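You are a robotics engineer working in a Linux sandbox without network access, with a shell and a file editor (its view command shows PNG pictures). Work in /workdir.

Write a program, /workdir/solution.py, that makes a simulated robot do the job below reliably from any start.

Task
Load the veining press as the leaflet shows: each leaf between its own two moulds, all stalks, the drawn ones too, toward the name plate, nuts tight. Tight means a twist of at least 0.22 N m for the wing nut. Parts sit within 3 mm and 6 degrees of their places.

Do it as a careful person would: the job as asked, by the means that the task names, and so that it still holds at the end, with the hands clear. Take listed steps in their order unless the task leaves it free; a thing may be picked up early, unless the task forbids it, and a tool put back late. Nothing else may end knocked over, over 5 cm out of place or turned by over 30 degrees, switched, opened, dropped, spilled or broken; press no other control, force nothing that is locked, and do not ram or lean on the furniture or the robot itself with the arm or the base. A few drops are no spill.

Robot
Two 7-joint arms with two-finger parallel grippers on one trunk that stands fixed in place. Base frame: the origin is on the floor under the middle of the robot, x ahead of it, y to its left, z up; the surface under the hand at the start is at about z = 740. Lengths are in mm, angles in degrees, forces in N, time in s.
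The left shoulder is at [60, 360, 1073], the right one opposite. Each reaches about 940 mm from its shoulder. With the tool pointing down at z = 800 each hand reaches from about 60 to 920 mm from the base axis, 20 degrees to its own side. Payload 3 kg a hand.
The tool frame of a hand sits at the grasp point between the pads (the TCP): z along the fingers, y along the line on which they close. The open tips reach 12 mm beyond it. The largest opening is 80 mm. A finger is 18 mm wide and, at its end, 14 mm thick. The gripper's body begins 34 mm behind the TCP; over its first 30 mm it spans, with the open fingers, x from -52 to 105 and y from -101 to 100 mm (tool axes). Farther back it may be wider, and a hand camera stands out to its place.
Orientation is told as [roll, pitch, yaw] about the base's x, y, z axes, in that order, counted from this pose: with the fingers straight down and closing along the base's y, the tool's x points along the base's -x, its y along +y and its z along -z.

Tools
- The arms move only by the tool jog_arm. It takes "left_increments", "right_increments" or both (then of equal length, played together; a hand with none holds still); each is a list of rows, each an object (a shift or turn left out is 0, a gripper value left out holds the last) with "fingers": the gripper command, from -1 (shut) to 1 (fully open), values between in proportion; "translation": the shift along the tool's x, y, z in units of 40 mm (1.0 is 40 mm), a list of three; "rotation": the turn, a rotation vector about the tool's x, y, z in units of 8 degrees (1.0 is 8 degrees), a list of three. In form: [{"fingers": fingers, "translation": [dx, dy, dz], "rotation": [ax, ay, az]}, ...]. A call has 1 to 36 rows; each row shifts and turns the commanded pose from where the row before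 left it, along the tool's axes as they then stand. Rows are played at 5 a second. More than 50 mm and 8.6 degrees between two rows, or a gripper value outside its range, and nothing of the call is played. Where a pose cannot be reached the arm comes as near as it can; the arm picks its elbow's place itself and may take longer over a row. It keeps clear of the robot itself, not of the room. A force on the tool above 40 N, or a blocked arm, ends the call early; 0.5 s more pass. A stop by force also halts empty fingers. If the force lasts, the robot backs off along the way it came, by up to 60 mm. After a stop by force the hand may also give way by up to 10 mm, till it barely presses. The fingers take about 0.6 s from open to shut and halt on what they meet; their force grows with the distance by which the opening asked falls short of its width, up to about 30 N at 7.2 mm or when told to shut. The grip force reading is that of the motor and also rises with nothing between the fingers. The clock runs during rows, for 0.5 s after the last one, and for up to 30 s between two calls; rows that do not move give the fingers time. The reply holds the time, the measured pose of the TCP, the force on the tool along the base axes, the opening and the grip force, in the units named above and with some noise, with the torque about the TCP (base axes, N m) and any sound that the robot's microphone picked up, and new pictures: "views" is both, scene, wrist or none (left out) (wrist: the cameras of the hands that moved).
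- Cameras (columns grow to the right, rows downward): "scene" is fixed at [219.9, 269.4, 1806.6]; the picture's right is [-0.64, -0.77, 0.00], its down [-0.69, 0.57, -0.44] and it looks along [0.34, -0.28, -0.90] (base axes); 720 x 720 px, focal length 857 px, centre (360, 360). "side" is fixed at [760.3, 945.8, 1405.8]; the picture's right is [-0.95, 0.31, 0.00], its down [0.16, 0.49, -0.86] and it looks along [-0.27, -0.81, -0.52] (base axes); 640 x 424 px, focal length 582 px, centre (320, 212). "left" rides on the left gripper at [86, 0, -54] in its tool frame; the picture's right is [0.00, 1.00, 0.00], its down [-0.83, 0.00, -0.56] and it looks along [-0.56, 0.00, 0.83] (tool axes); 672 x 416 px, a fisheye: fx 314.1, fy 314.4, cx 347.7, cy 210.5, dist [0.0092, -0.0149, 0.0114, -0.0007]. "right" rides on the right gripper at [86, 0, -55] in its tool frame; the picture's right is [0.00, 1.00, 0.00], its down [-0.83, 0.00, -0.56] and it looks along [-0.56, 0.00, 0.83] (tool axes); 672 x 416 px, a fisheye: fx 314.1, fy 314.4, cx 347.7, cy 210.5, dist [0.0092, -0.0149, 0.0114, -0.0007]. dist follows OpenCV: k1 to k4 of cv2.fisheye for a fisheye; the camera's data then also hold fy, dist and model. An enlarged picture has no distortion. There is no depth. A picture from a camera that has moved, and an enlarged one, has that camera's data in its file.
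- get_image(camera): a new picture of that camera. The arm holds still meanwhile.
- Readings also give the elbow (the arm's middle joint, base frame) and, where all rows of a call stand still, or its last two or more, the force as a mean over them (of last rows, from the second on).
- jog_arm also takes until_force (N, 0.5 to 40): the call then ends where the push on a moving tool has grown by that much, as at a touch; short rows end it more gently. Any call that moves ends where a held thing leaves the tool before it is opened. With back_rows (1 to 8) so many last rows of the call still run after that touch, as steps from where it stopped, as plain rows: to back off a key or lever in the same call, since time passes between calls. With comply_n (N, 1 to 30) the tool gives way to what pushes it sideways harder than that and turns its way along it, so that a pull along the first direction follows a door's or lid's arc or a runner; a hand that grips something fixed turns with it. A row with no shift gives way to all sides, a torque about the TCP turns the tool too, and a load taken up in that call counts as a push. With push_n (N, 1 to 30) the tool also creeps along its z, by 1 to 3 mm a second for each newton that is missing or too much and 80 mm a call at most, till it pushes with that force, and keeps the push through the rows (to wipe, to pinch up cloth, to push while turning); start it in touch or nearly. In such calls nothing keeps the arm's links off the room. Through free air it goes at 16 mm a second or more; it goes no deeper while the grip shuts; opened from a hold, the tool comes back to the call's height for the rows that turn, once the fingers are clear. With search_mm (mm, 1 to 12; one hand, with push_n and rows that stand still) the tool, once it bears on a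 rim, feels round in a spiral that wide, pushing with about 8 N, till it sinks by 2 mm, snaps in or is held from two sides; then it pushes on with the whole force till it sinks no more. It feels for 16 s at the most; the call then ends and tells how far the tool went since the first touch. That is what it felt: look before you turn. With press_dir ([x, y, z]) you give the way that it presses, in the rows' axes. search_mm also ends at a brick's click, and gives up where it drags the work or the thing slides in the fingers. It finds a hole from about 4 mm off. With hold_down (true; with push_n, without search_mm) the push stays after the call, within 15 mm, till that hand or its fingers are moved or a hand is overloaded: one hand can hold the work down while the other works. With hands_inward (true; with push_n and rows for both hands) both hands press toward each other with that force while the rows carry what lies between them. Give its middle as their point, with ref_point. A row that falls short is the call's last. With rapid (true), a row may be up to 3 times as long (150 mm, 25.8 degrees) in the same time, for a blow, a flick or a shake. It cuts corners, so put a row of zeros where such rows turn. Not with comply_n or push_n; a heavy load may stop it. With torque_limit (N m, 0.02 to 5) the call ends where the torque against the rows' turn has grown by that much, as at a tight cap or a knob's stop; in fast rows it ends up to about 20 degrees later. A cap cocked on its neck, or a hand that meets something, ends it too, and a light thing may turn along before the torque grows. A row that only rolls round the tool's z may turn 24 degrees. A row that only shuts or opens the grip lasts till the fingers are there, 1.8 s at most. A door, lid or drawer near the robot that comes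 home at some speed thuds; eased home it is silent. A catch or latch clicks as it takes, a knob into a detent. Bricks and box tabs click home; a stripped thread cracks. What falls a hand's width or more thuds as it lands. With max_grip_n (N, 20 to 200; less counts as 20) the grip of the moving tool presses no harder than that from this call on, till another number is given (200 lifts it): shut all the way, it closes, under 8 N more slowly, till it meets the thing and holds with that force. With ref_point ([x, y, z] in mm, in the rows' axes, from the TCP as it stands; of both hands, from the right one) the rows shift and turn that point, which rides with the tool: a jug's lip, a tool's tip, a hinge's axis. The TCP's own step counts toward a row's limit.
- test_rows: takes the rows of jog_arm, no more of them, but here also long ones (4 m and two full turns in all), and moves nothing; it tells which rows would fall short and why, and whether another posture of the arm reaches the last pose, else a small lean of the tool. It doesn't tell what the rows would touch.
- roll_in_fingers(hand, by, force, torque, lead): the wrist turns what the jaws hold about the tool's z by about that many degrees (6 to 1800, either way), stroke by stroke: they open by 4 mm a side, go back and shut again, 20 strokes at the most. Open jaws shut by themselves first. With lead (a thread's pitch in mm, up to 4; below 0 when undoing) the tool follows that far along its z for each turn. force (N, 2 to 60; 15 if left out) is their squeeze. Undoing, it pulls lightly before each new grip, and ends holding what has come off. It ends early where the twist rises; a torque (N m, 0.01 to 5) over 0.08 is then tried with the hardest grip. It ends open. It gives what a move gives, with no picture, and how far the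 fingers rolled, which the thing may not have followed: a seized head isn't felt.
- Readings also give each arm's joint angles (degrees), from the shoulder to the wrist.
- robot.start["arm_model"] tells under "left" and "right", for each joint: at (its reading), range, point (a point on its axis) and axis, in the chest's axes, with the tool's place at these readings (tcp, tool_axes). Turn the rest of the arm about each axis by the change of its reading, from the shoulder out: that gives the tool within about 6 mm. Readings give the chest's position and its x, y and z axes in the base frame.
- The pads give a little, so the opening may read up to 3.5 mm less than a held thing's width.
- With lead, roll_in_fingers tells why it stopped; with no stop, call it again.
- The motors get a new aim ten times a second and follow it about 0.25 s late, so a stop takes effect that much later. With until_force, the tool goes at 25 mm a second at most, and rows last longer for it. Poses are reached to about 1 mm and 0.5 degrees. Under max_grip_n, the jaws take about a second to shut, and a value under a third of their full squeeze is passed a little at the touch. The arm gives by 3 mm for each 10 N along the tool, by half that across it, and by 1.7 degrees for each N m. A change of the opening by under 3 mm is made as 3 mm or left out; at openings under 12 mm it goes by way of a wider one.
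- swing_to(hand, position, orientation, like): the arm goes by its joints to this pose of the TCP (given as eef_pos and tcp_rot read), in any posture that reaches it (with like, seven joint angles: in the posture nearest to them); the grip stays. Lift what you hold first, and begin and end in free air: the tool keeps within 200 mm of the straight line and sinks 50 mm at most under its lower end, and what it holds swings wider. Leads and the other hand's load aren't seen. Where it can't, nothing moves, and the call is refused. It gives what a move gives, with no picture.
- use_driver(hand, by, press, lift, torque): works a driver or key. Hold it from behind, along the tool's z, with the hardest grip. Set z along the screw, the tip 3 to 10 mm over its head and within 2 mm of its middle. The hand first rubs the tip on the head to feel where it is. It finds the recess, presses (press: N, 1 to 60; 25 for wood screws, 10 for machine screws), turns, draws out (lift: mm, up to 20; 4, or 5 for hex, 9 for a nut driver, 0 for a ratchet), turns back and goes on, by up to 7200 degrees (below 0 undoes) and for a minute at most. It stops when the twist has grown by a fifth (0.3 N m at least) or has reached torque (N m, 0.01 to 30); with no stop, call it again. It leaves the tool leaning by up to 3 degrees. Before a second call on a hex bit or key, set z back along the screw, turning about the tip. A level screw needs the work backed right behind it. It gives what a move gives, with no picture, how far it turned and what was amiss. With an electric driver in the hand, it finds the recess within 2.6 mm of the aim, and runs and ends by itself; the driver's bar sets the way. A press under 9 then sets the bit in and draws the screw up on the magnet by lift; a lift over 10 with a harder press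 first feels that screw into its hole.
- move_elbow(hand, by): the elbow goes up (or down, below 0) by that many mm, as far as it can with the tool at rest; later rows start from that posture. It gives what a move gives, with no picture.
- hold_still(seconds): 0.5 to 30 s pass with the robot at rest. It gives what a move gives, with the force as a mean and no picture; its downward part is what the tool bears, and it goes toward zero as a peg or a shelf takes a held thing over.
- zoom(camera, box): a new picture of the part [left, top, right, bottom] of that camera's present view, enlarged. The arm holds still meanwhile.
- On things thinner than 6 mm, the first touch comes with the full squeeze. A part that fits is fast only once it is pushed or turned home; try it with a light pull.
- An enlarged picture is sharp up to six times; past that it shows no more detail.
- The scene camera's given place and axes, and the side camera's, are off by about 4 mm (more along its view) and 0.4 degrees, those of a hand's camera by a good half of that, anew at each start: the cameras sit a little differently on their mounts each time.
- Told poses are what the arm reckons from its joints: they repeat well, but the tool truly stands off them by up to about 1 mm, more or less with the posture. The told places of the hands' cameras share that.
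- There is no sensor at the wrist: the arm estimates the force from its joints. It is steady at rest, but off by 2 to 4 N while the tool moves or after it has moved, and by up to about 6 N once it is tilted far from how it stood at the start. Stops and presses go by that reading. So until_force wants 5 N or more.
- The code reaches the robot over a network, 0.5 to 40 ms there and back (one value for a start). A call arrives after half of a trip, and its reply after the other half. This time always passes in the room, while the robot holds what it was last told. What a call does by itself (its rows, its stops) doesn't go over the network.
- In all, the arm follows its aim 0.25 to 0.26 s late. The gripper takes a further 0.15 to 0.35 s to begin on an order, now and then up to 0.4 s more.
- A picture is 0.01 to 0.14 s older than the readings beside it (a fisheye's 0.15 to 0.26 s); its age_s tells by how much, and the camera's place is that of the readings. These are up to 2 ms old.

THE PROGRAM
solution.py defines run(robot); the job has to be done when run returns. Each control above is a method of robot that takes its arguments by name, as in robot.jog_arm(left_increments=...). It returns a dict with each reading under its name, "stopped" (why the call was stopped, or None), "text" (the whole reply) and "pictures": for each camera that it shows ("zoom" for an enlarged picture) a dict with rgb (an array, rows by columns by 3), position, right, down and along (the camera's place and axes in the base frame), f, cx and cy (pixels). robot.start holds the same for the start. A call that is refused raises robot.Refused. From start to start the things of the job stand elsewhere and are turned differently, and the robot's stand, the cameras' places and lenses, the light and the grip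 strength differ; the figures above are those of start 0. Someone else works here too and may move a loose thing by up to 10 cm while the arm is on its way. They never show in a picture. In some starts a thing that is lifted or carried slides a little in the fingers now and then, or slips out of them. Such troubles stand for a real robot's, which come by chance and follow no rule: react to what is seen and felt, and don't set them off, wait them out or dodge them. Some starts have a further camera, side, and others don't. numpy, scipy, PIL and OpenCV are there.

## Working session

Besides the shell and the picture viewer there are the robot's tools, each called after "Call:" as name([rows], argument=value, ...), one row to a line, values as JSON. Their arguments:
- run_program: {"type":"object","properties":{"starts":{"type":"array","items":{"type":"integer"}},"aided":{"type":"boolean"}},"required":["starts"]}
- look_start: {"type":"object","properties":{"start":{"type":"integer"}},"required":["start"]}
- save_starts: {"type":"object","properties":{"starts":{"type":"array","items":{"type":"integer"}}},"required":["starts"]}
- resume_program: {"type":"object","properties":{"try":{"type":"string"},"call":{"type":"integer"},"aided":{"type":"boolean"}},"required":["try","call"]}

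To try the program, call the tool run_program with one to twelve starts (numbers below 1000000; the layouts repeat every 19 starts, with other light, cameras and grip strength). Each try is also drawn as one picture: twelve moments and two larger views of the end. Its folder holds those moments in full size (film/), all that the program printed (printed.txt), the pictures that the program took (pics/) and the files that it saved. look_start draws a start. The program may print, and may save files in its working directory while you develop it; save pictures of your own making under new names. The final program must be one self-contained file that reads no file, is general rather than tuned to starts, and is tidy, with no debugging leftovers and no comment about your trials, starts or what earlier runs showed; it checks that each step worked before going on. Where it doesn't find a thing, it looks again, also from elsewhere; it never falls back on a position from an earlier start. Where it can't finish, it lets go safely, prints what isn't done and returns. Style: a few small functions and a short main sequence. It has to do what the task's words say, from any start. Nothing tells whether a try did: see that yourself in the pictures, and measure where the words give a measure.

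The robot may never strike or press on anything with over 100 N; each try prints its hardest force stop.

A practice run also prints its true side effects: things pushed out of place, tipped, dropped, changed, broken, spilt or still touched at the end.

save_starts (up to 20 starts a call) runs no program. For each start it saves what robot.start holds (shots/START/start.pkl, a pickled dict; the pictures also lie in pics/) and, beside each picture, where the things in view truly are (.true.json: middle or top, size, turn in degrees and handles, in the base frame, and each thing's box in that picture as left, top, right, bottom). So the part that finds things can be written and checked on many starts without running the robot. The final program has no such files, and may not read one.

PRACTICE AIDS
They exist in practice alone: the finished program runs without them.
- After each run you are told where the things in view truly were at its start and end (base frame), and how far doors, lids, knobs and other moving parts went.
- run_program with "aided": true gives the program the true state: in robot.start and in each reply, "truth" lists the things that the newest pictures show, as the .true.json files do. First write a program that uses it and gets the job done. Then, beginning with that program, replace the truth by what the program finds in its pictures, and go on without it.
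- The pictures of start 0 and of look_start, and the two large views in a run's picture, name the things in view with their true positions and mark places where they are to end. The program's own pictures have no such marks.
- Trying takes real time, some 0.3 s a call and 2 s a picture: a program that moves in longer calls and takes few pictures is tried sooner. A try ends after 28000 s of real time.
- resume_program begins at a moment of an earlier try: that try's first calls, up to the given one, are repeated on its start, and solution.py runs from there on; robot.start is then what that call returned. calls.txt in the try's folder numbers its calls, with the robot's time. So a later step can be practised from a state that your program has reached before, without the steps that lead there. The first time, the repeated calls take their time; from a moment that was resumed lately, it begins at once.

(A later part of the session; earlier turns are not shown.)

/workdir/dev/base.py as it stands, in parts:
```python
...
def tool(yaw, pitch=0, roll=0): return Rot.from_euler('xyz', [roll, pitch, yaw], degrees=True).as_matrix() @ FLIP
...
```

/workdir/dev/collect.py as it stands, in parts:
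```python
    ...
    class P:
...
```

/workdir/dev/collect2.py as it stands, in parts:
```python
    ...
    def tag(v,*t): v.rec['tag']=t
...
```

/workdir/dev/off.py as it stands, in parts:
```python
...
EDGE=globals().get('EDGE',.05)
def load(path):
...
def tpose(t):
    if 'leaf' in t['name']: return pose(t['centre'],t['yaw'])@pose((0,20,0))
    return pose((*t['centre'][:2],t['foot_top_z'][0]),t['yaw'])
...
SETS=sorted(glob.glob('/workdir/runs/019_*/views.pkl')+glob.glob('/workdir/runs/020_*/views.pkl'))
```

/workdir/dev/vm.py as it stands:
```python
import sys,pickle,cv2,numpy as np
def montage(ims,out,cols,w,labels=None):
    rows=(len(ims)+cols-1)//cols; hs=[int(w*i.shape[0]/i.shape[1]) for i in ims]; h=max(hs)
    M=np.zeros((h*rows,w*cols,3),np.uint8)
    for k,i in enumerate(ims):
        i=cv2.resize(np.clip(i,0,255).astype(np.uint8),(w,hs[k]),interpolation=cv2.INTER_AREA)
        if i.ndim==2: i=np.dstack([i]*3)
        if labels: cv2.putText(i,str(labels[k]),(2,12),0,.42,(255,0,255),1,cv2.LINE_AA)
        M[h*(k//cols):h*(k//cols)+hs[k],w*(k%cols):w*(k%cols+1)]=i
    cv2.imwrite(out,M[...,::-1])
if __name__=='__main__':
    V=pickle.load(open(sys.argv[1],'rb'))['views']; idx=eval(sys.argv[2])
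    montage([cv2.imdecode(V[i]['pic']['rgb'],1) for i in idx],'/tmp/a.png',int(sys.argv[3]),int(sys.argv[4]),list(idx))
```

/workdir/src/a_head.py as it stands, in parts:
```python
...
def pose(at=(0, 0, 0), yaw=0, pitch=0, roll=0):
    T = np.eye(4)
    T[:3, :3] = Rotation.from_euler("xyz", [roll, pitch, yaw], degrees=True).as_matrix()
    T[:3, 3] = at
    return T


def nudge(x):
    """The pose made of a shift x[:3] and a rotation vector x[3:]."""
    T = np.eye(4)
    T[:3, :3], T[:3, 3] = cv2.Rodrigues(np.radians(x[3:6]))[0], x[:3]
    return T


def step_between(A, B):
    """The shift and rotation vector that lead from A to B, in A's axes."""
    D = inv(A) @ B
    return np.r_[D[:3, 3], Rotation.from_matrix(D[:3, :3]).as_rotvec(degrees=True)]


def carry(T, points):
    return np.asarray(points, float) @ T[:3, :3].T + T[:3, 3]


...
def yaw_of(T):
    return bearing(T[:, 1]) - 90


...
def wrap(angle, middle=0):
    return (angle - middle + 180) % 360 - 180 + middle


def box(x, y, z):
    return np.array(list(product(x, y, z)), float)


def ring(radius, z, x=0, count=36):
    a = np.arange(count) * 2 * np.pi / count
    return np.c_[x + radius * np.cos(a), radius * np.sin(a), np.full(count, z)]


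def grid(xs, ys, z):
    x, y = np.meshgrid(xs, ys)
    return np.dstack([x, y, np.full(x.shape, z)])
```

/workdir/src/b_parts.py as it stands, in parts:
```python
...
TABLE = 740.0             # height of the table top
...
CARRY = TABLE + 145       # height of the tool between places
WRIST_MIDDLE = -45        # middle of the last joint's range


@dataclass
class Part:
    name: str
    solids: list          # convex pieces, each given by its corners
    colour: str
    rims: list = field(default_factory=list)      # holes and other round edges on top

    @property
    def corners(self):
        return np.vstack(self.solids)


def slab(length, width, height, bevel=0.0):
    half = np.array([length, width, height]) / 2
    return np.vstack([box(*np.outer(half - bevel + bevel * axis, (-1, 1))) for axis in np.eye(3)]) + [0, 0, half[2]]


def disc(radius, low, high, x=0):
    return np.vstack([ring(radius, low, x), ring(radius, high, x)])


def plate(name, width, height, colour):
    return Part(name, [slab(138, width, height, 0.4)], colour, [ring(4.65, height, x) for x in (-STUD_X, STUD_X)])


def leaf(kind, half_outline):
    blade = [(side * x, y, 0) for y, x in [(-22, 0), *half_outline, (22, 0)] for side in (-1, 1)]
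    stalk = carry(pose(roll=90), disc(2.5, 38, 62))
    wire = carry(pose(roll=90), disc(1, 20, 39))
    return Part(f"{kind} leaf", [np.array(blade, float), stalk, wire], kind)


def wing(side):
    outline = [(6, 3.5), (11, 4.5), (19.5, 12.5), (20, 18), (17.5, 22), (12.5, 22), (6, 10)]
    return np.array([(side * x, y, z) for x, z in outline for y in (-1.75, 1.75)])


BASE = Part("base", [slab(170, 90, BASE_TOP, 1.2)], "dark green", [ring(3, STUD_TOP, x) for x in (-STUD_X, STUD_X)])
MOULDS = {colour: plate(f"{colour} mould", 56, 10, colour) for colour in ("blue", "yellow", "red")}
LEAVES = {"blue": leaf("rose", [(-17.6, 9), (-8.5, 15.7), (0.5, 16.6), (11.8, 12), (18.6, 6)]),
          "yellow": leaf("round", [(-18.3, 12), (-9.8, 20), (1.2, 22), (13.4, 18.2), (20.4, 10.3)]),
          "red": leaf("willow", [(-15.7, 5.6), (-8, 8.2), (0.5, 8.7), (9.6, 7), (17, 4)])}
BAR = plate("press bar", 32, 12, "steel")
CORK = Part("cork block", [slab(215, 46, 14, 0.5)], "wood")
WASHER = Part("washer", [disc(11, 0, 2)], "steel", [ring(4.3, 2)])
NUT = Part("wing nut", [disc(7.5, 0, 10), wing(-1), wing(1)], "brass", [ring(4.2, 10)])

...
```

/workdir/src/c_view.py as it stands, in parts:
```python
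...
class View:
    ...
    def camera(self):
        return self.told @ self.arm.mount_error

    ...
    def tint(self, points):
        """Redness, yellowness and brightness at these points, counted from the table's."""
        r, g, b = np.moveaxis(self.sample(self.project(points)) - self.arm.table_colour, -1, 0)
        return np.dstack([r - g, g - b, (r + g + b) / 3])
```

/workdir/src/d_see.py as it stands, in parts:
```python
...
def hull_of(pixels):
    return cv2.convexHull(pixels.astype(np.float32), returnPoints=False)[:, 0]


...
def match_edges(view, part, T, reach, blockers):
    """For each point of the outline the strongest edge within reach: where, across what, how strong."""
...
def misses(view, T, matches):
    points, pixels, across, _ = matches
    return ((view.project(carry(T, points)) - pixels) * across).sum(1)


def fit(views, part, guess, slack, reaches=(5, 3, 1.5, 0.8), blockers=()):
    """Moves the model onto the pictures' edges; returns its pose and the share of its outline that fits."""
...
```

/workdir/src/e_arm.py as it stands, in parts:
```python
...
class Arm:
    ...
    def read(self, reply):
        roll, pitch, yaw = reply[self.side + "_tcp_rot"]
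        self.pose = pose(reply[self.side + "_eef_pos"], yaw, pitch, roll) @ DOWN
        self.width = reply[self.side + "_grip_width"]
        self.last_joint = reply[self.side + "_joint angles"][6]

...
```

```bash
cd /workdir; cat > dev/t_cal.py <<'EOF'
from off import *
for path in sorted(glob.glob('/workdir/runs/021_*/views.pkl')):
  V,truth,arms=load(path); b=[t for t in truth if 'base' in t['name']][0]; B0=tpose(b)
  for side,a in arms.items():
    for kind in ('quick','cal'):
        a.mount_error=np.eye(4)
        vs=[v for v in V if v.arm is a and v.tag[0]==kind]; t0=time.time()
        Ts=[fit([v],BASE,B0,np.array([20,20,5,1,1,5]),(10,6,3,1.5)) for v in vs]
        x=np.zeros(12); P=[T for T,q in Ts]
        for reach in (1.5,1,.8):
            found=[match_edges(v,BASE,T,reach,[]) for v,T in zip(vs,P)]
            def res(x):
                a.mount_error=nudge(x[:6]); return np.concatenate([misses(v,B0@nudge(x[6:]),m)[m[3]>EDGE] for v,m in zip(vs,found)])
            x=least_squares(res,x,loss='soft_l1',f_scale=.2).x; r=res(x); P=[B0@nudge(x[6:])]*len(vs)
        print(path[18:29],side[0],kind,np.array([q for T,q in Ts]),'cal',x[:6],'base',x[6:],'med %.2f in %.2f t %.1f'%(np.median(abs(r)),np.mean(abs(r)<.45),time.time()-t0))
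        if kind=='cal':
            for v in vs:
                T,q=fit([v],BASE,P[0],np.array([20,20,5,1,1,5]),(1.5,1,.8)); m=match_edges(v,BASE,T,.8,[]); r=misses(v,T,m)
                print('     ',step_between(P[0],T),'q %.2f med %.2f'%(q,np.median(abs(r))))
EOF
cd dev; python t_cal.py
```

```text
start21/vie l quick [0.79 0.77 0.87 0.91 0.59 0.86 0.93 0.84 0.87 0.85 0.83] cal [ 1.61  1.43 -0.05 -0.08 -0.04 -0.23] base [-0.37 -0.47  0.16 -0.06  0.01  0.08] med 0.19 in 0.85 t 0.6
start21/vie l cal [0.8  0.77 0.89 0.92 0.59 0.88 0.94 0.88 0.86 0.59 0.83] cal [ 1.65  1.27 -0.02 -0.12 -0.05 -0.27] base [-0.39 -0.38  0.18 -0.04 -0.03  0.12] med 0.15 in 0.87 t 0.6
      [-0.01  0.59 -0.06 -0.02 -0.11  0.02] q 0.88 med 0.13
      [-0.03 -0.12 -0.22 -0.04 -0.   -0.01] q 0.82 med 0.10
      [-0.24 -0.2   0.03 -0.13  0.01 -0.04] q 0.92 med 0.06
      [-0.04 -0.01 -0.02 -0.06 -0.1   0.01] q 0.95 med 0.09
      [-0.07 -0.07  0.07 -0.08 -0.04 -0.05] q 0.94 med 0.04
      [ 0.02 -0.12 -0.35  0.05  0.09 -0.03] q 0.76 med 0.12
      [ 0.05 -0.39 -0.15 -0.01  0.15 -0.03] q 0.95 med 0.12
      [ 0.21 -0.08 -0.73  0.01  0.1   0.02] q 1.00 med 0.06
      [ 0.12 -0.35 -0.5   0.11 -0.11  0.1 ] q 0.93 med 0.11
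      [-0.14  0.29 -0.12 -0.1  -0.08 -0.04] q 0.94 med 0.09
      [ 0.14 -0.01 -0.08  0.08 -0.07 -0.03] q 0.90 med 0.05
start21/vie r quick [0.81 0.77 0.95 0.59 0.61 0.8  0.84 0.91 0.71 0.7  0.96] cal [-0.2  -4.14 -2.32 -0.06  0.27 -0.01] base [-0.42 -0.06 -1.06 -0.05  0.06  0.17] med 0.30 in 0.65 t 0.6
start21/vie r cal [0.74 0.76 0.94 0.57 0.6  0.78 0.84 0.89 0.69 0.7  0.94] cal [ 1.06 -3.37 -3.02 -0.07  0.03  0.07] base [-0.45 -0.09  0.15  0.    0.01 -0.03] med 0.14 in 0.91 t 0.6
      [ 0.1  -0.23 -0.24  0.07 -0.06  0.01] q 0.75 med 0.10
      [-0.06  0.38 -0.48 -0.04  0.09  0.03] q 0.80 med 0.07
      [ 0.21 -0.11  0.08 -0.13 -0.03  0.05] q 0.95 med 0.06
      [ 0.05 -0.13  0.21 -0.07  0.04  0.01] q 0.93 med 0.09
      [-0.35 -0.16 -0.35  0.06  0.05 -0.  ] q 0.95 med 0.07
      [-0.12  0.17 -0.05 -0.04 -0.02  0.01] q 0.83 med 0.08
      [ 0.03 -0.04 -0.33  0.02 -0.04  0.01] q 0.90 med 0.06
      [-0.06  0.09 -0.46 -0.01 -0.01  0.02] q 0.94 med 0.04
      [-0.2   0.62 -0.54 -0.1   0.11  0.1 ] q 0.95 med 0.04
      [-0.21 -0.51 -0.46  0.08  0.11 -0.08] q 0.97 med 0.07
      [-0.02 -0.12 -0.31  0.   -0.   -0.01] q 0.97 med 0.10
start22/vie l quick [0.82 0.94 0.99 0.98 0.94 0.8  0.89 0.98 0.83 0.95 0.89] cal [-2.01  1.52 -2.44 -0.05  0.02  0.09] base [ 0.26 -0.39 -0.38 -0.15  0.12 -0.18] med 0.20 in 0.86 t 0.5
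start22/vie l cal [0.84 0.94 0.99 0.98 0.93 0.79 0.9  0.97 0.85 0.95 0.9 ] cal [-1.77  2.07 -2.8  -0.01 -0.05  0.13] base [ 0.25 -0.38  0.21 -0.12  0.11 -0.25] med 0.13 in 0.93 t 0.5
      [-0.06  0.14  0.08  0.06 -0.12  0.08] q 0.85 med 0.07
      [ 0.1  -0.11  0.14 -0.13  0.03 -0.  ] q 0.97 med 0.04
      [-0.08  0.07  0.03 -0.1   0.02  0.01] q 0.89 med 0.10
      [-0.18 -0.25  0.1  -0.17  0.07 -0.01] q 0.99 med 0.05
      [ 0.07 -0.06 -0.16  0.08  0.09 -0.02] q 0.94 med 0.10
      [-0.11  0.29 -0.36 -0.01  0.03  0.04] q 0.81 med 0.05
      [ 0.03  0.18 -0.24  0.05 -0.09 -0.03] q 0.93 med 0.05
      [ 0.02  0.05 -0.48 -0.01 -0.01 -0.01] q 0.99 med 0.04
      [ 0.05  0.34 -0.07 -0.17  0.14 -0.01] q 0.95 med 0.10
      [-0.03 -0.41 -0.41  0.14  0.11  0.  ] q 0.97 med 0.10
      [ 0.01 -0.09 -0.22  0.03 -0.2   0.06] q 0.94 med 0.07
start22/vie r quick [0.81 0.74 0.99 0.97 0.72 0.83 0.92 0.71 0.94 0.74 0.89] cal [-0.05 -0.23  1.77  0.13  0.4   0.03] base [ 0.05  0.12 -1.95 -0.04  0.1  -0.32] med 0.22 in 0.80 t 0.5
start22/vie r cal [0.76 0.74 0.99 0.97 0.72 0.88 0.9  0.7  0.94 0.68 0.89] cal [ 0.58  0.61  0.03  0.04  0.31 -0.12] base [ 0.06  0.07  0.15 -0.09  0.03 -0.21] med 0.13 in 0.91 t 0.5
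      [ 0.03  0.11 -0.08 -0.11  0.1   0.05] q 0.78 med 0.06
      [-0.05 -0.29 -0.12 -0.01  0.04  0.03] q 0.94 med 0.13
      [ 0.44 -0.07 -0.49 -0.08  0.23  0.05] q 0.90 med 0.09
      [-0.13  0.11  0.23 -0.02 -0.03  0.01] q 0.98 med 0.06
      [ 0.06 -0.09 -0.05 -0.03 -0.06  0.  ] q 0.94 med 0.05
      [ 0.02 -0.12 -0.08  0.13 -0.01  0.02] q 0.81 med 0.09
      [ 0.05  0.12 -0.13  0.08 -0.08  0.02] q 0.96 med 0.09
      [ 0.05 -0.17 -0.37  0.07 -0.02  0.02] q 0.97 med 0.07
      [ 0.15 -0.07 -0.46  0.2  -0.08  0.05] q 0.95 med 0.09
      [ 0.    0.41 -0.06 -0.08 -0.07  0.02] q 0.94 med 0.08
      [ 0.03  0.03 -0.07 -0.07  0.04  0.01] q 0.93 med 0.06
```

```bash
cd /workdir; cat > dev/t_col.py <<'EOF'
from off import *
from collections import defaultdict
C=defaultdict(list)
for path in SETS:
    V,truth,arms=load(path)
    for v in V:
        if v.tag[0]=='cal': continue
        for t in truth:
            n=t['name']; T=tpose(t); z=t['size'][2]
            if 'mould' in n: pts=box((-35,-30,30,35),(-15,0,15),(10,)); k=n.split()[0]
            elif 'base' in n: pts=box((-70,-25,0,25,70),(-25,25),(18,)); k='base'
            elif 'leaf' in n: pts=box((-2,2),(-4,0,4),(0,)); k=n.split()[1]
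            elif 'bar' in n: pts=box((-30,-10,10,30),(-5,5),(12,)); k='bar'
            elif 'cork' in n: pts=box((-37,37),(-5,5),(14,)); k='cork'
            elif 'board' in n: pts=box((-3,3),(-4,4),(8,)); k='board'
            elif n=='washer': pts=ring(7.5,2,0,12); k='washer'
            elif n=='wing nut' and t['tilt']==0: pts=box((-13,-10,10,13),(0,),(13,)); k='nut'
            else: continue
            if v.tag[0]!='survey' and norm(v.tool[:2,3]-T[:2,3])>130: continue
            c=v.tint(carry(T,pts)[None])[0]
            if np.isfinite(c).all(): C[k,v.tag[0]=='survey'].append(np.median(c,0))
        if v.tag[0]=='survey':
            c=v.tint(grid(np.arange(330,400,20),v.tool[1,3]+np.arange(-200,200,20),740)).reshape(-1,3)
            C['table',True]+=list(c[np.isfinite(c[:,0])])
            c=v.tint(grid(np.arange(940,960,20),np.arange(-0,200,20),800)).reshape(-1,3)
for k in sorted(C):
    a=np.array(C[k]); print(k,len(a),*[np.percentile(a[:,i],[2,10,50,90,98]) for i in range(3)])
EOF
cd dev; python t_col.py
```

```text
Traceback (most recent call last):
  File "/workdir/dev/t_col.py", line 12, in <module>
    elif 'leaf' in n: pts=box((-2,2),(-4,0,4),(0,)); k=n.split()[1]
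                                                       ~~~~~~~~~^^^
IndexError: list index out of range
```

```bash
cd /workdir/dev; sed -i "s/elif 'leaf' in n: pts/elif 'wired' in n: pts/" t_col.py; sed -i "s/if 'leaf' in t\['name'\]/if 'wired' in t['name']/" off.py; python t_col.py; python -c "
from off import *
names=set()
for p in SETS:
    for t in pickle.load(open(p,'rb'))['truth']: names.add(t['name'])
print(names)"
```

```text
('bar', False) 23 [-0.09 -0.09 -0.07 -0.05 -0.04] [-0.13 -0.12 -0.1  -0.09 -0.08] [-0.32 -0.23 -0.17 -0.09 -0.03]
('bar', True) 51 [-0.09 -0.08 -0.06 -0.05 -0.04] [-0.14 -0.12 -0.11 -0.08 -0.08] [-0.28 -0.24 -0.16 -0.08  0.06]
('base', True) 44 [-0.3  -0.29 -0.24 -0.2  -0.19] [-0.07 -0.06 -0.04 -0.02 -0.01] [-1.02 -0.91 -0.67 -0.54 -0.5 ]
('blue', False) 39 [-0.45 -0.44 -0.42 -0.41 -0.4 ] [-0.45 -0.44 -0.43 -0.41 -0.4 ] [-0.3  -0.25 -0.09 -0.02  0.05]
('blue', True) 82 [-0.45 -0.44 -0.42 -0.4  -0.38] [-0.45 -0.44 -0.43 -0.4  -0.4 ] [-0.23 -0.14 -0.07  0.01  0.03]
('board', False) 109 [0.13 0.15 0.16 0.19 0.3 ] [0.15 0.17 0.2  0.44 0.7 ] [-0.99 -0.68 -0.5  -0.31 -0.25]
('board', True) 101 [-0.05  0.15  0.17  0.2   0.23] [-0.11  0.18  0.22  0.42  0.52] [-1.26 -0.58 -0.38 -0.27 -0.2 ]
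('cork', False) 32 [0.09 0.1  0.11 0.12 0.13] [0.14 0.15 0.16 0.18 0.18] [-0.32 -0.25 -0.15 -0.08 -0.07]
('cork', True) 52 [0.09 0.1  0.11 0.13 0.13] [0.14 0.15 0.16 0.18 0.18] [-0.39 -0.27 -0.12 -0.03 -0.01]
('nut', False) 67 [0.17 0.2  0.31 0.36 0.37] [0.5  0.62 0.79 0.9  0.93] [-1.13 -1.07 -0.86 -0.6  -0.48]
('nut', True) 63 [-0.03  0.08  0.26  0.33  0.34] [-0.06  0.25  0.61  0.75  0.84] [-1.16 -0.96 -0.79 -0.42 -0.25]
('red', False) 33 [0.58 0.59 0.6  0.62 0.63] [-0.05 -0.04 -0.03 -0.02 -0.01] [-0.45 -0.39 -0.31 -0.21 -0.13]
('red', True) 75 [0.46 0.51 0.59 0.62 0.63] [-0.07 -0.06 -0.03 -0.02 -0.01] [-0.54 -0.44 -0.25 -0.13 -0.07]
('rose', False) 34 [-0.55 -0.54 -0.52 -0.48 -0.46] [0.43 0.46 0.48 0.51 0.52] [-0.94 -0.87 -0.78 -0.69 -0.65]
('rose', True) 52 [-0.53 -0.53 -0.5  -0.48 -0.46] [0.42 0.44 0.47 0.5  0.52] [-0.98 -0.86 -0.78 -0.68 -0.66]
('round', False) 34 [-0.41 -0.4  -0.38 -0.38 -0.37] [0.61 0.66 0.73 0.78 0.79] [-0.86 -0.71 -0.58 -0.46 -0.42]
('round', True) 52 [-0.41 -0.4  -0.39 -0.38 -0.36] [0.69 0.7  0.74 0.76 0.77] [-0.77 -0.64 -0.56 -0.49 -0.48]
('table', True) 2600 [-0.17 -0.04 -0.03 -0.01  0.07] [-0.04 -0.03 -0.01  0.    0.02] [-0.54 -0.14  0.09  0.15  0.18]
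('washer', False) 76 [-0.08 -0.08 -0.06 -0.03  0.03] [-0.13 -0.13 -0.11 -0.06 -0.  ] [-0.37 -0.31 -0.22 -0.14 -0.08]
('washer', True) 101 [-0.08 -0.04 -0.    0.04  0.06] [-0.13 -0.09 -0.04  0.01  0.02] [-0.53 -0.41 -0.3  -0.17 -0.08]
('willow', False) 42 [-0.58 -0.58 -0.54 -0.49 -0.47] [0.14 0.15 0.16 0.22 0.23] [-1.05 -0.96 -0.84 -0.79 -0.71]
('willow', True) 52 [-0.56 -0.52 -0.47 -0.41 -0.32] [0.14 0.16 0.18 0.2  0.21] [-1.   -0.94 -0.85 -0.75 -0.72]
('yellow', False) 34 [0.07 0.08 0.09 0.1  0.11] [0.56 0.58 0.61 0.63 0.63] [-0.26 -0.19 -0.09  0.03  0.11]
('yellow', True) 78 [0.06 0.07 0.08 0.1  0.1 ] [0.45 0.5  0.62 0.64 0.65] [-0.22 -0.11 -0.02  0.05  0.12]
{'yellow upper mould', 'blue upper mould', 'wreath arc', 'veining press base', 'nut board', 'wired round leaf', 'wired rose leaf', 'red rose pick', 'leaflet', 'yellow lower mould', 'wired willow leaf', 'blue lower mould', 'wing nut', 'washer', 'red lower mould', 'cork block', 'press bar', 'red upper mould'}
```

```bash
cd /workdir/dev; cat > t_col2.py <<'EOF'
from off import *
C=[];ims=[]
for path in SETS:
    V,truth,arms=load(path)
    for v in V:
        if v.tag[0]=='close' and 'wired' in v.tag[1]['name']:
            t=v.tag[1]; part=[p for p in LEAVES.values() if t['name'].endswith(p.name)][0]
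            T,q=fit([v],part,tpose(t),np.array([9,9,.5,1,1,9]),(6,4,2,1))
            c=np.median(v.tint(carry(T,box((0,),(-56,-50,-44),(1.5,)))[None])[0],0); C.append(c); print(part.name,round(q,2),c,end=' | ')
print(); print(np.percentile(C,[2,10,50,90,98],axis=0))
for path in (SETS[0],SETS[3],SETS[7]):
    V,truth,arms=load(path)
    for v in V[:4:2]:
        G=grid(np.arange(500,980,1.),np.arange(-330,560,1.),757)
        t=np.nan_to_num(v.tint(G)); ims.append(np.dstack([128+t[...,0]*500,128+t[...,1]*500,128+t[...,2]*100]))
montage(ims,'/tmp/a.png',6,330)
EOF
python t_col2.py
```

```text
rose leaf 0.92 [-0.36  0.31 -0.49] | round leaf 0.94 [-0.36  0.31 -0.53] | willow leaf 0.99 [-0.36  0.31 -0.52] | round leaf 0.94 [-0.34  0.35 -0.59] | willow leaf 0.95 [-0.34  0.35 -0.49] | rose leaf 0.9 [-0.34  0.36 -0.7 ] | round leaf 0.99 [-0.34  0.32 -0.51] | willow leaf 0.96 [-0.34  0.33 -0.56] | rose leaf 0.9 [-0.33  0.31 -0.58] | round leaf 0.94 [-0.32  0.32 -0.67] | willow leaf 0.98 [-0.31  0.31 -0.74] | rose leaf 0.92 [-0.36  0.35 -0.49] | rose leaf 0.93 [-0.34  0.32 -0.54] | round leaf 0.97 [-0.35  0.33 -0.69] | willow leaf 0.97 [-0.35  0.34 -0.53] | round leaf 0.88 [-0.34  0.32 -0.61] | willow leaf 0.95 [-0.34  0.33 -0.56] | rose leaf 0.9 [-0.33  0.31 -0.45] | rose leaf 0.89 [-0.34  0.32 -0.47] | round leaf 0.98 [-0.34  0.32 -0.53] | willow leaf 0.95 [-0.34  0.33 -0.5 ] | round leaf 0.96 [-0.33  0.32 -0.45] | willow leaf 0.97 [-0.33  0.33 -0.55] | rose leaf 0.9 [-0.33  0.33 -0.5 ] | round leaf 0.91 [-0.32  0.35 -0.69] | rose leaf 0.95 [-0.33  0.31 -0.57] | willow leaf 0.97 [-0.34  0.35 -0.8 ] | round leaf 0.96 [-0.33  0.34 -0.67] | rose leaf 0.98 [-0.34  0.33 -0.49] | willow leaf 0.99 [-0.35  0.34 -0.51] | round leaf 0.89 [-0.32  0.32 -0.75] | willow leaf 0.87 [-0.32  0.32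 -0.69] | rose leaf 0.88 [-0.33  0.31 -0.54] | round leaf 0.96 [-0.33  0.34 -0.47] | willow leaf 0.97 [-0.32  0.35 -0.56] | rose leaf 0.93 [-0.33  0.32 -0.53] | round leaf 0.98 [-0.33  0.33 -0.59] | rose leaf 0.92 [-0.34  0.33 -0.58] | willow leaf 0.95 [-0.35  0.34 -0.65] | 
[[-0.36  0.31 -0.76]
 [-0.35  0.31 -0.69]
 [-0.34  0.33 -0.55]
 [-0.32  0.35 -0.49]
 [-0.32  0.35 -0.45]]
```

View /tmp/a.png

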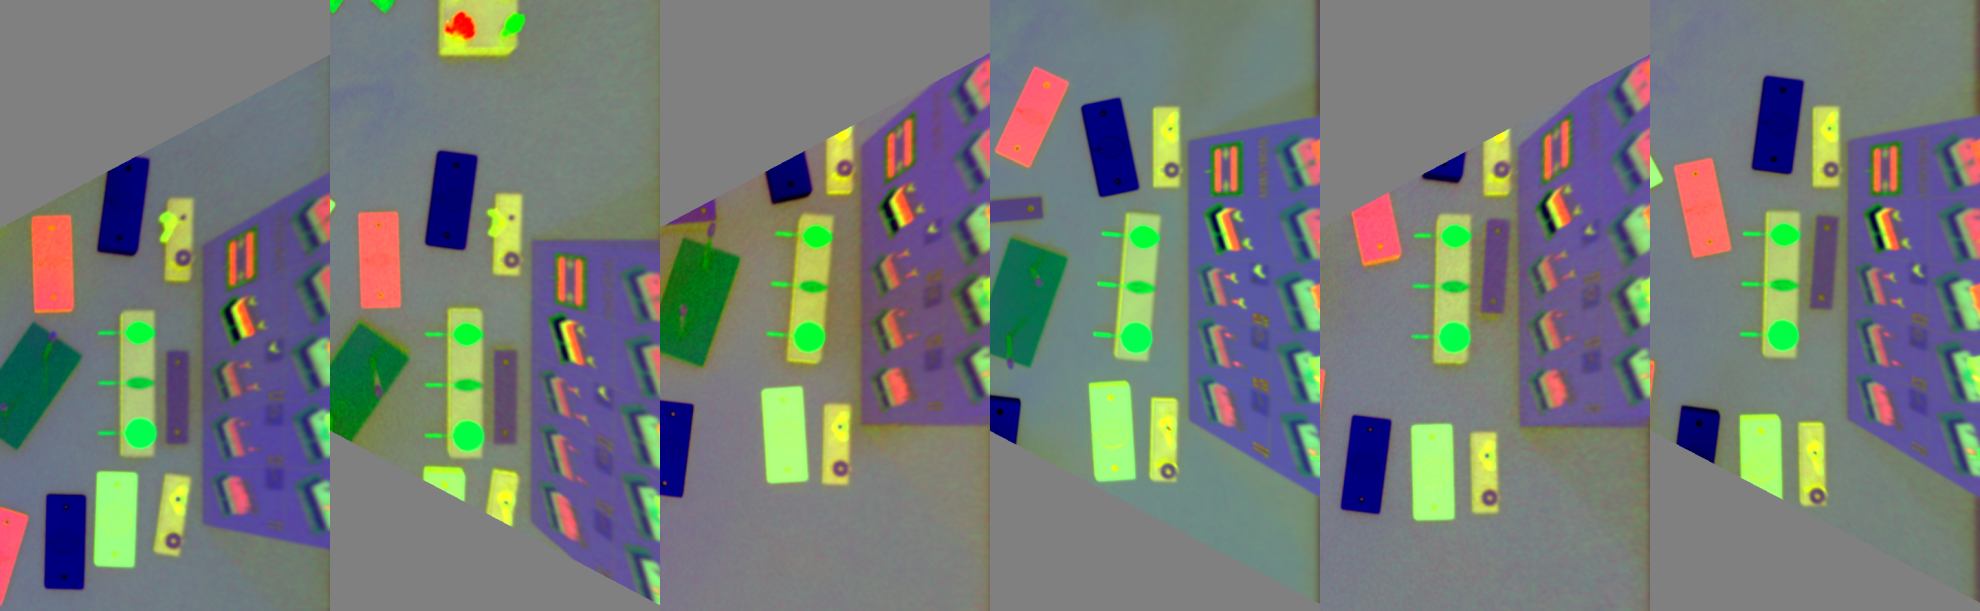

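```bash
cd /workdir; python - <<'EOF'
import re
s=open('src/b_parts.py').read()
s=s.replace('''WRIST_MIDDLE = -45        # middle of the last joint's range
''','''WRIST_MIDDLE = -45        # middle of the last joint's range
EDGE = 0.05               # least contrast of an edge

# Redness and yellowness, counted from the table's, and how far they may stray.
TINTS = {"table": (0, 0, 0.13), "steel": (-0.07, -0.11, 0.13), "wood": (0.11, 0.16, 0.17), "brass": (0.3, 0.76, 0.32),
         "base": (-0.24, -0.04, 0.22), "blue": (-0.42, -0.43, 0.4), "yellow": (0.08, 0.61, 0.28),
         "red": (0.59, -0.03, 0.4), "rose": (-0.51, 0.47, 0.25), "round": (-0.39, 0.73, 0.28),
         "willow": (-0.51, 0.17, 0.3), "stalk": (-0.34, 0.33, 0.4)}
''')
s=s.replace('''    colour: str
    rims: list = field(default_factory=list)      # holes and other round edges on top
''','''    colours: list         # of the first pieces
    rims: list = field(default_factory=list)      # holes and other round edges on top
    rest: float = 0.0     # how high over the table it is laid out
''')
s=s.replace('''[slab(138, width, height, 0.4)], colour,''','''[slab(138, width, height, 0.4)], [colour],''')
s=s.replace('''stalk, wire], kind)''','''stalk, wire], [kind, "stalk"], rest=14.7)''')
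s=s.replace('''"dark green",''','''["base"],''').replace('''0.5)], "wood")''','''0.5)], ["wood"])''')
s=s.replace('''[disc(11, 0, 2)], "steel", [ring(4.3, 2)])''','''[disc(11, 0, 2)], ["steel"], [ring(4.3, 2)], rest=16)''')
s=s.replace('''wing(1)], "brass", [ring(4.2, 10)])''','''wing(1)], ["brass"] * 3, [ring(4.2, 10)], rest=8)
LEAFLET_FOOT = Part("leaflet", [slab(420, 12, 0)], ["steel"])''')
open('src/b_parts.py','w').write(s)
EOF
cat > src/d_spot.py <<'EOF'


# ---------------------------------------------------------------- finding by colour

def likeness(views, points, colour):
    """How much the pictures show that colour at these points, from 0 to 1; the sharpest counts most."""
    *tint, spread = TINTS[colour]
    total, weight = 0, 1e-9
    for view in views:
        off = norm(view.tint(points)[..., :2] - tint, axis=2)
        sharpness = np.isfinite(off) * (view.focal / norm(points - view.camera[:3, 3], axis=2)) ** 4
        total = total + sharpness * np.nan_to_num(np.clip(1.3 * (1 - off / spread), 0, 1))
        weight = weight + sharpness
    return total / weight


def template(corners):
    """A filter for the mean inside these corners less the mean around them."""
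    half = int(abs(corners).max()) + 5
    inside = np.zeros((2 * half + 1,) * 2, np.uint8)
    cv2.fillConvexPoly(inside, np.int32(16 * (corners[hull_of(corners)] + half)), 1, shift=4)
    around = cv2.dilate(inside, cv2.getStructuringElement(cv2.MORPH_ELLIPSE, (7, 7))) - inside
    return inside / inside.sum() - around / around.sum()


def spot(views, part, area, level):
    """The poses at which the area shows the part's shape and colours best, with their scores."""
    cell, yaws = area[0, 1, 0] - area[0, 0, 0], np.arange(0, 360 if "stalk" in part.colours else 180, 5)
    scores = np.zeros((len(yaws), *area.shape[:2]), np.float32)
    for solid, colour in zip(part.solids, part.colours):
        seen = likeness(views, area * [1, 1, 0] + [0, 0, level + solid[:, 2].max()], colour).astype(np.float32)
        for score, yaw in zip(scores, yaws):
            score += cv2.filter2D(seen, -1, template(carry(pose(yaw=yaw), solid)[:, :2] / cell)) / len(part.colours)
    best, found = scores.max(0), []
    for _ in range(8):
        peak = np.unravel_index(best.argmax(), best.shape)
        found.append((best[peak], pose((*area[peak][:2], level), yaws[scores[:, peak[0], peak[1]].argmax()])))
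        best[norm(area - area[peak], axis=2) < 40] = -1
    return found
EOF
cat > dev/t_spot.py <<'EOF'
from off import *
AREA=grid(np.arange(300,960,2.),np.arange(-340,600,2.),TABLE)
from collections import defaultdict
R=defaultdict(list)
for path in SETS:
    V,truth,arms=load(path); S=[v for v in V if v.tag[0]=='survey']; t0=time.time()
    f=spot(S,LEAFLET_FOOT,AREA,TABLE); F=f[0][1]
    print(path[18:29],'foot %.2f %.2f'%(f[0][0],f[1][0]),F[:2,3],yaw_of(F),[ (t['centre'],t['yaw']) for t in truth if t['name']=='leaflet'])
    for part,key in [(BASE,'base'),*[(m,c) for c,m in MOULDS.items()],*[(l,l.name) for l in LEAVES.values()],(BAR,'bar'),(CORK,'cork'),(WASHER,'washer'),(NUT,'wing nut')]:
        ts=[t for t in truth if key in t['name'] and 'pick' not in t['name'] and (key not in MOULDS or 'mould' in t['name'])]
        f=[(s,T) for s,T in spot(S,part,AREA,TABLE+part.rest) if T[0,3]<F[0,3]-6 or abs(T[1,3]-F[1,3])>400]
        good=[];bad=[0];err=[];ye=[]
        for s,T in f:
            d=[norm(T[:2,3]-tpose(t)[:2,3]) for t in ts]
            if min(d)<20: good.append(s); err.append(min(d)); e=wrap(yaw_of(T)-ts[np.argmin(d)]['yaw']); ye.append(abs(e) if 'leaf' in key else abs(wrap(2*e)/2))
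            else: bad.append(s)
        if len(good)<len(ts) or min(good)<max(bad): print('   !!',key,good,[(round(s,2),T[:2,3]) for s,T in f[:4]])
        R[key].append((min(good or [0]),max(bad),max(err or [0]),max(ye or [0])))
    print('   t',round(time.time()-t0,1))
for k,a in R.items():
    a=np.array(a); print(k,'min good %.2f max bad %.2f err %.1f yaw %.0f'%(a[:,0].min(),a[:,1].max(),a[:,2].max(),a[:,3].max()))
EOF
cd dev; python t_spot.py
```

```text
start20/vie foot 0.28 0.25 [810. 230.] 90.0 [([895.0, 230.0, 873.0], -90.0)]
   t 6.8
start21/vie foot 0.21 0.19 [918. 142.] 90.0 []
   !! washer [np.float32(0.22594264), np.float32(0.20517917)] [(np.float32(0.29), array([674.,  68.])), (np.float32(0.28), array([674., 190.])), (np.float32(0.23), array([908., -58.])), (np.float32(0.23), array([868., 342.]))]
   t 6.8
start22/vie foot 0.29 0.27 [862. 114.] 90.0 []
   !! cork [] [(np.float32(0.37), array([686.,  86.])), (np.float32(0.36), array([674., 158.])), (np.float32(0.26), array([ 808., -102.])), (np.float32(0.26), array([808., -62.]))]
   t 6.8
start25/vie foot 0.31 0.28 [808.  78.] 90.0 []
   t 6.8
start26/vie foot 0.20 0.20 [958. -62.] 0.0 [([898.0, 146.0, 873.0], -90.0)]
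   t 6.4
start27/vie foot 0.30 0.27 [810. 130.] 90.0 [([895.0, 130.0, 873.0], -90.0)]
   t 6.4
start28/vie foot 0.29 0.26 [862. 134.] 90.0 []
   t 6.6
start30/vie foot 0.32 0.29 [804.  80.] 90.0 []
   t 6.8
start32/vie foot 0.17 0.15 [920. 142.] 90.0 []
   !! washer [np.float32(0.23133491), np.float32(0.19460408)] [(np.float32(0.3), array([842., 140.])), (np.float32(0.27), array([848.,  22.])), (np.float32(0.25), array([906., 340.])), (np.float32(0.23), array([ 862., -148.]))]
   t 7.0
start33/vie foot 0.30 0.28 [812.  28.] 90.0 []
   !! wing nut [np.float32(0.21850201), np.float32(0.076867014)] [(np.float32(0.22), array([768., 214.])), (np.float32(0.09), array([744., 246.])), (np.float32(0.08), array([ 744., -214.])), (np.float32(0.07), array([660., 306.]))]
   t 6.9
start34/vie foot 0.24 0.22 [810.  80.] 90.0 [([895.0, 80.0, 873.0], -90.0)]
   !! yellow [np.float32(0.7937708), np.float32(0.4763594)] [(np.float32(0.79), array([680., 330.])), (np.float32(0.48), array([680., 370.])), (np.float32(0.48), array([ 486., -162.])), (np.float32(0.45), array([680., 290.]))]
   t 7.1
start36/vie foot 0.20 0.18 [858.  78.] 90.0 []
   !! washer [np.float32(0.2804092), np.float32(0.26316237)] [(np.float32(0.29), array([796., 172.])), (np.float32(0.29), array([804.,  52.])), (np.float32(0.28), array([804., 308.])), (np.float32(0.26), array([816., -82.]))]
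   t 6.9
start38/vie foot 0.28 0.26 [868.  22.] 90.0 []
   !! washer [np.float32(0.37062868), np.float32(0.32745907)] [(np.float32(0.37), array([802., 284.])), (np.float32(0.34), array([806., -78.])), (np.float32(0.34), array([802.,  42.])), (np.float32(0.33), array([ 812., -160.]))]
   t 7.1
base min good 0.65 max bad 0.52 err 4.5 yaw 2
blue min good 0.71 max bad 0.53 err 7.2 yaw 3
yellow min good 0.48 max bad 0.50 err 5.4 yaw 2
red min good 0.72 max bad 0.51 err 6.4 yaw 2
rose leaf min good 0.45 max bad 0.29 err 6.1 yaw 4
round leaf min good 0.47 max bad 0.31 err 4.6 yaw 4
willow leaf min good 0.35 max bad 0.31 err 4.1 yaw 3
bar min good 0.41 max bad 0.45 err 4.5 yaw 3
cork min good 0.00 max bad 0.37 err 14.0 yaw 4
washer min good 0.19 max bad 0.35 err 6.4 yaw 89
wing nut min good 0.08 max bad 0.10 err 18.4 yaw 81
```

```bash
cd /workdir/dev; cat > t_map.py <<'EOF'
from off import *
AREA=grid(np.arange(300,1040,2.),np.arange(-340,600,2.),TABLE)
ims=[]
for k in (1,4,8,9,10,11):
    V,truth,arms=load(SETS[k]); S=[v for v in V if v.tag[0]=='survey']
    ims.append(255*np.dstack([likeness(S,AREA+[0,0,10],'brass'),likeness(S,AREA,'table')*.5+likeness(S,AREA+[0,0,10],'yellow')*0,likeness(S,AREA,'steel')]))
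for k in (9,10):
    V,truth,arms=load(SETS[k]); S=[v for v in V if v.tag[0]=='survey']
    ims+= [v.rgb for v in S[:4:2]]+[S[3].rgb]
montage(ims,'/tmp/a.png',6,330)
EOF
python t_map.py
```

```text
(no output)
```

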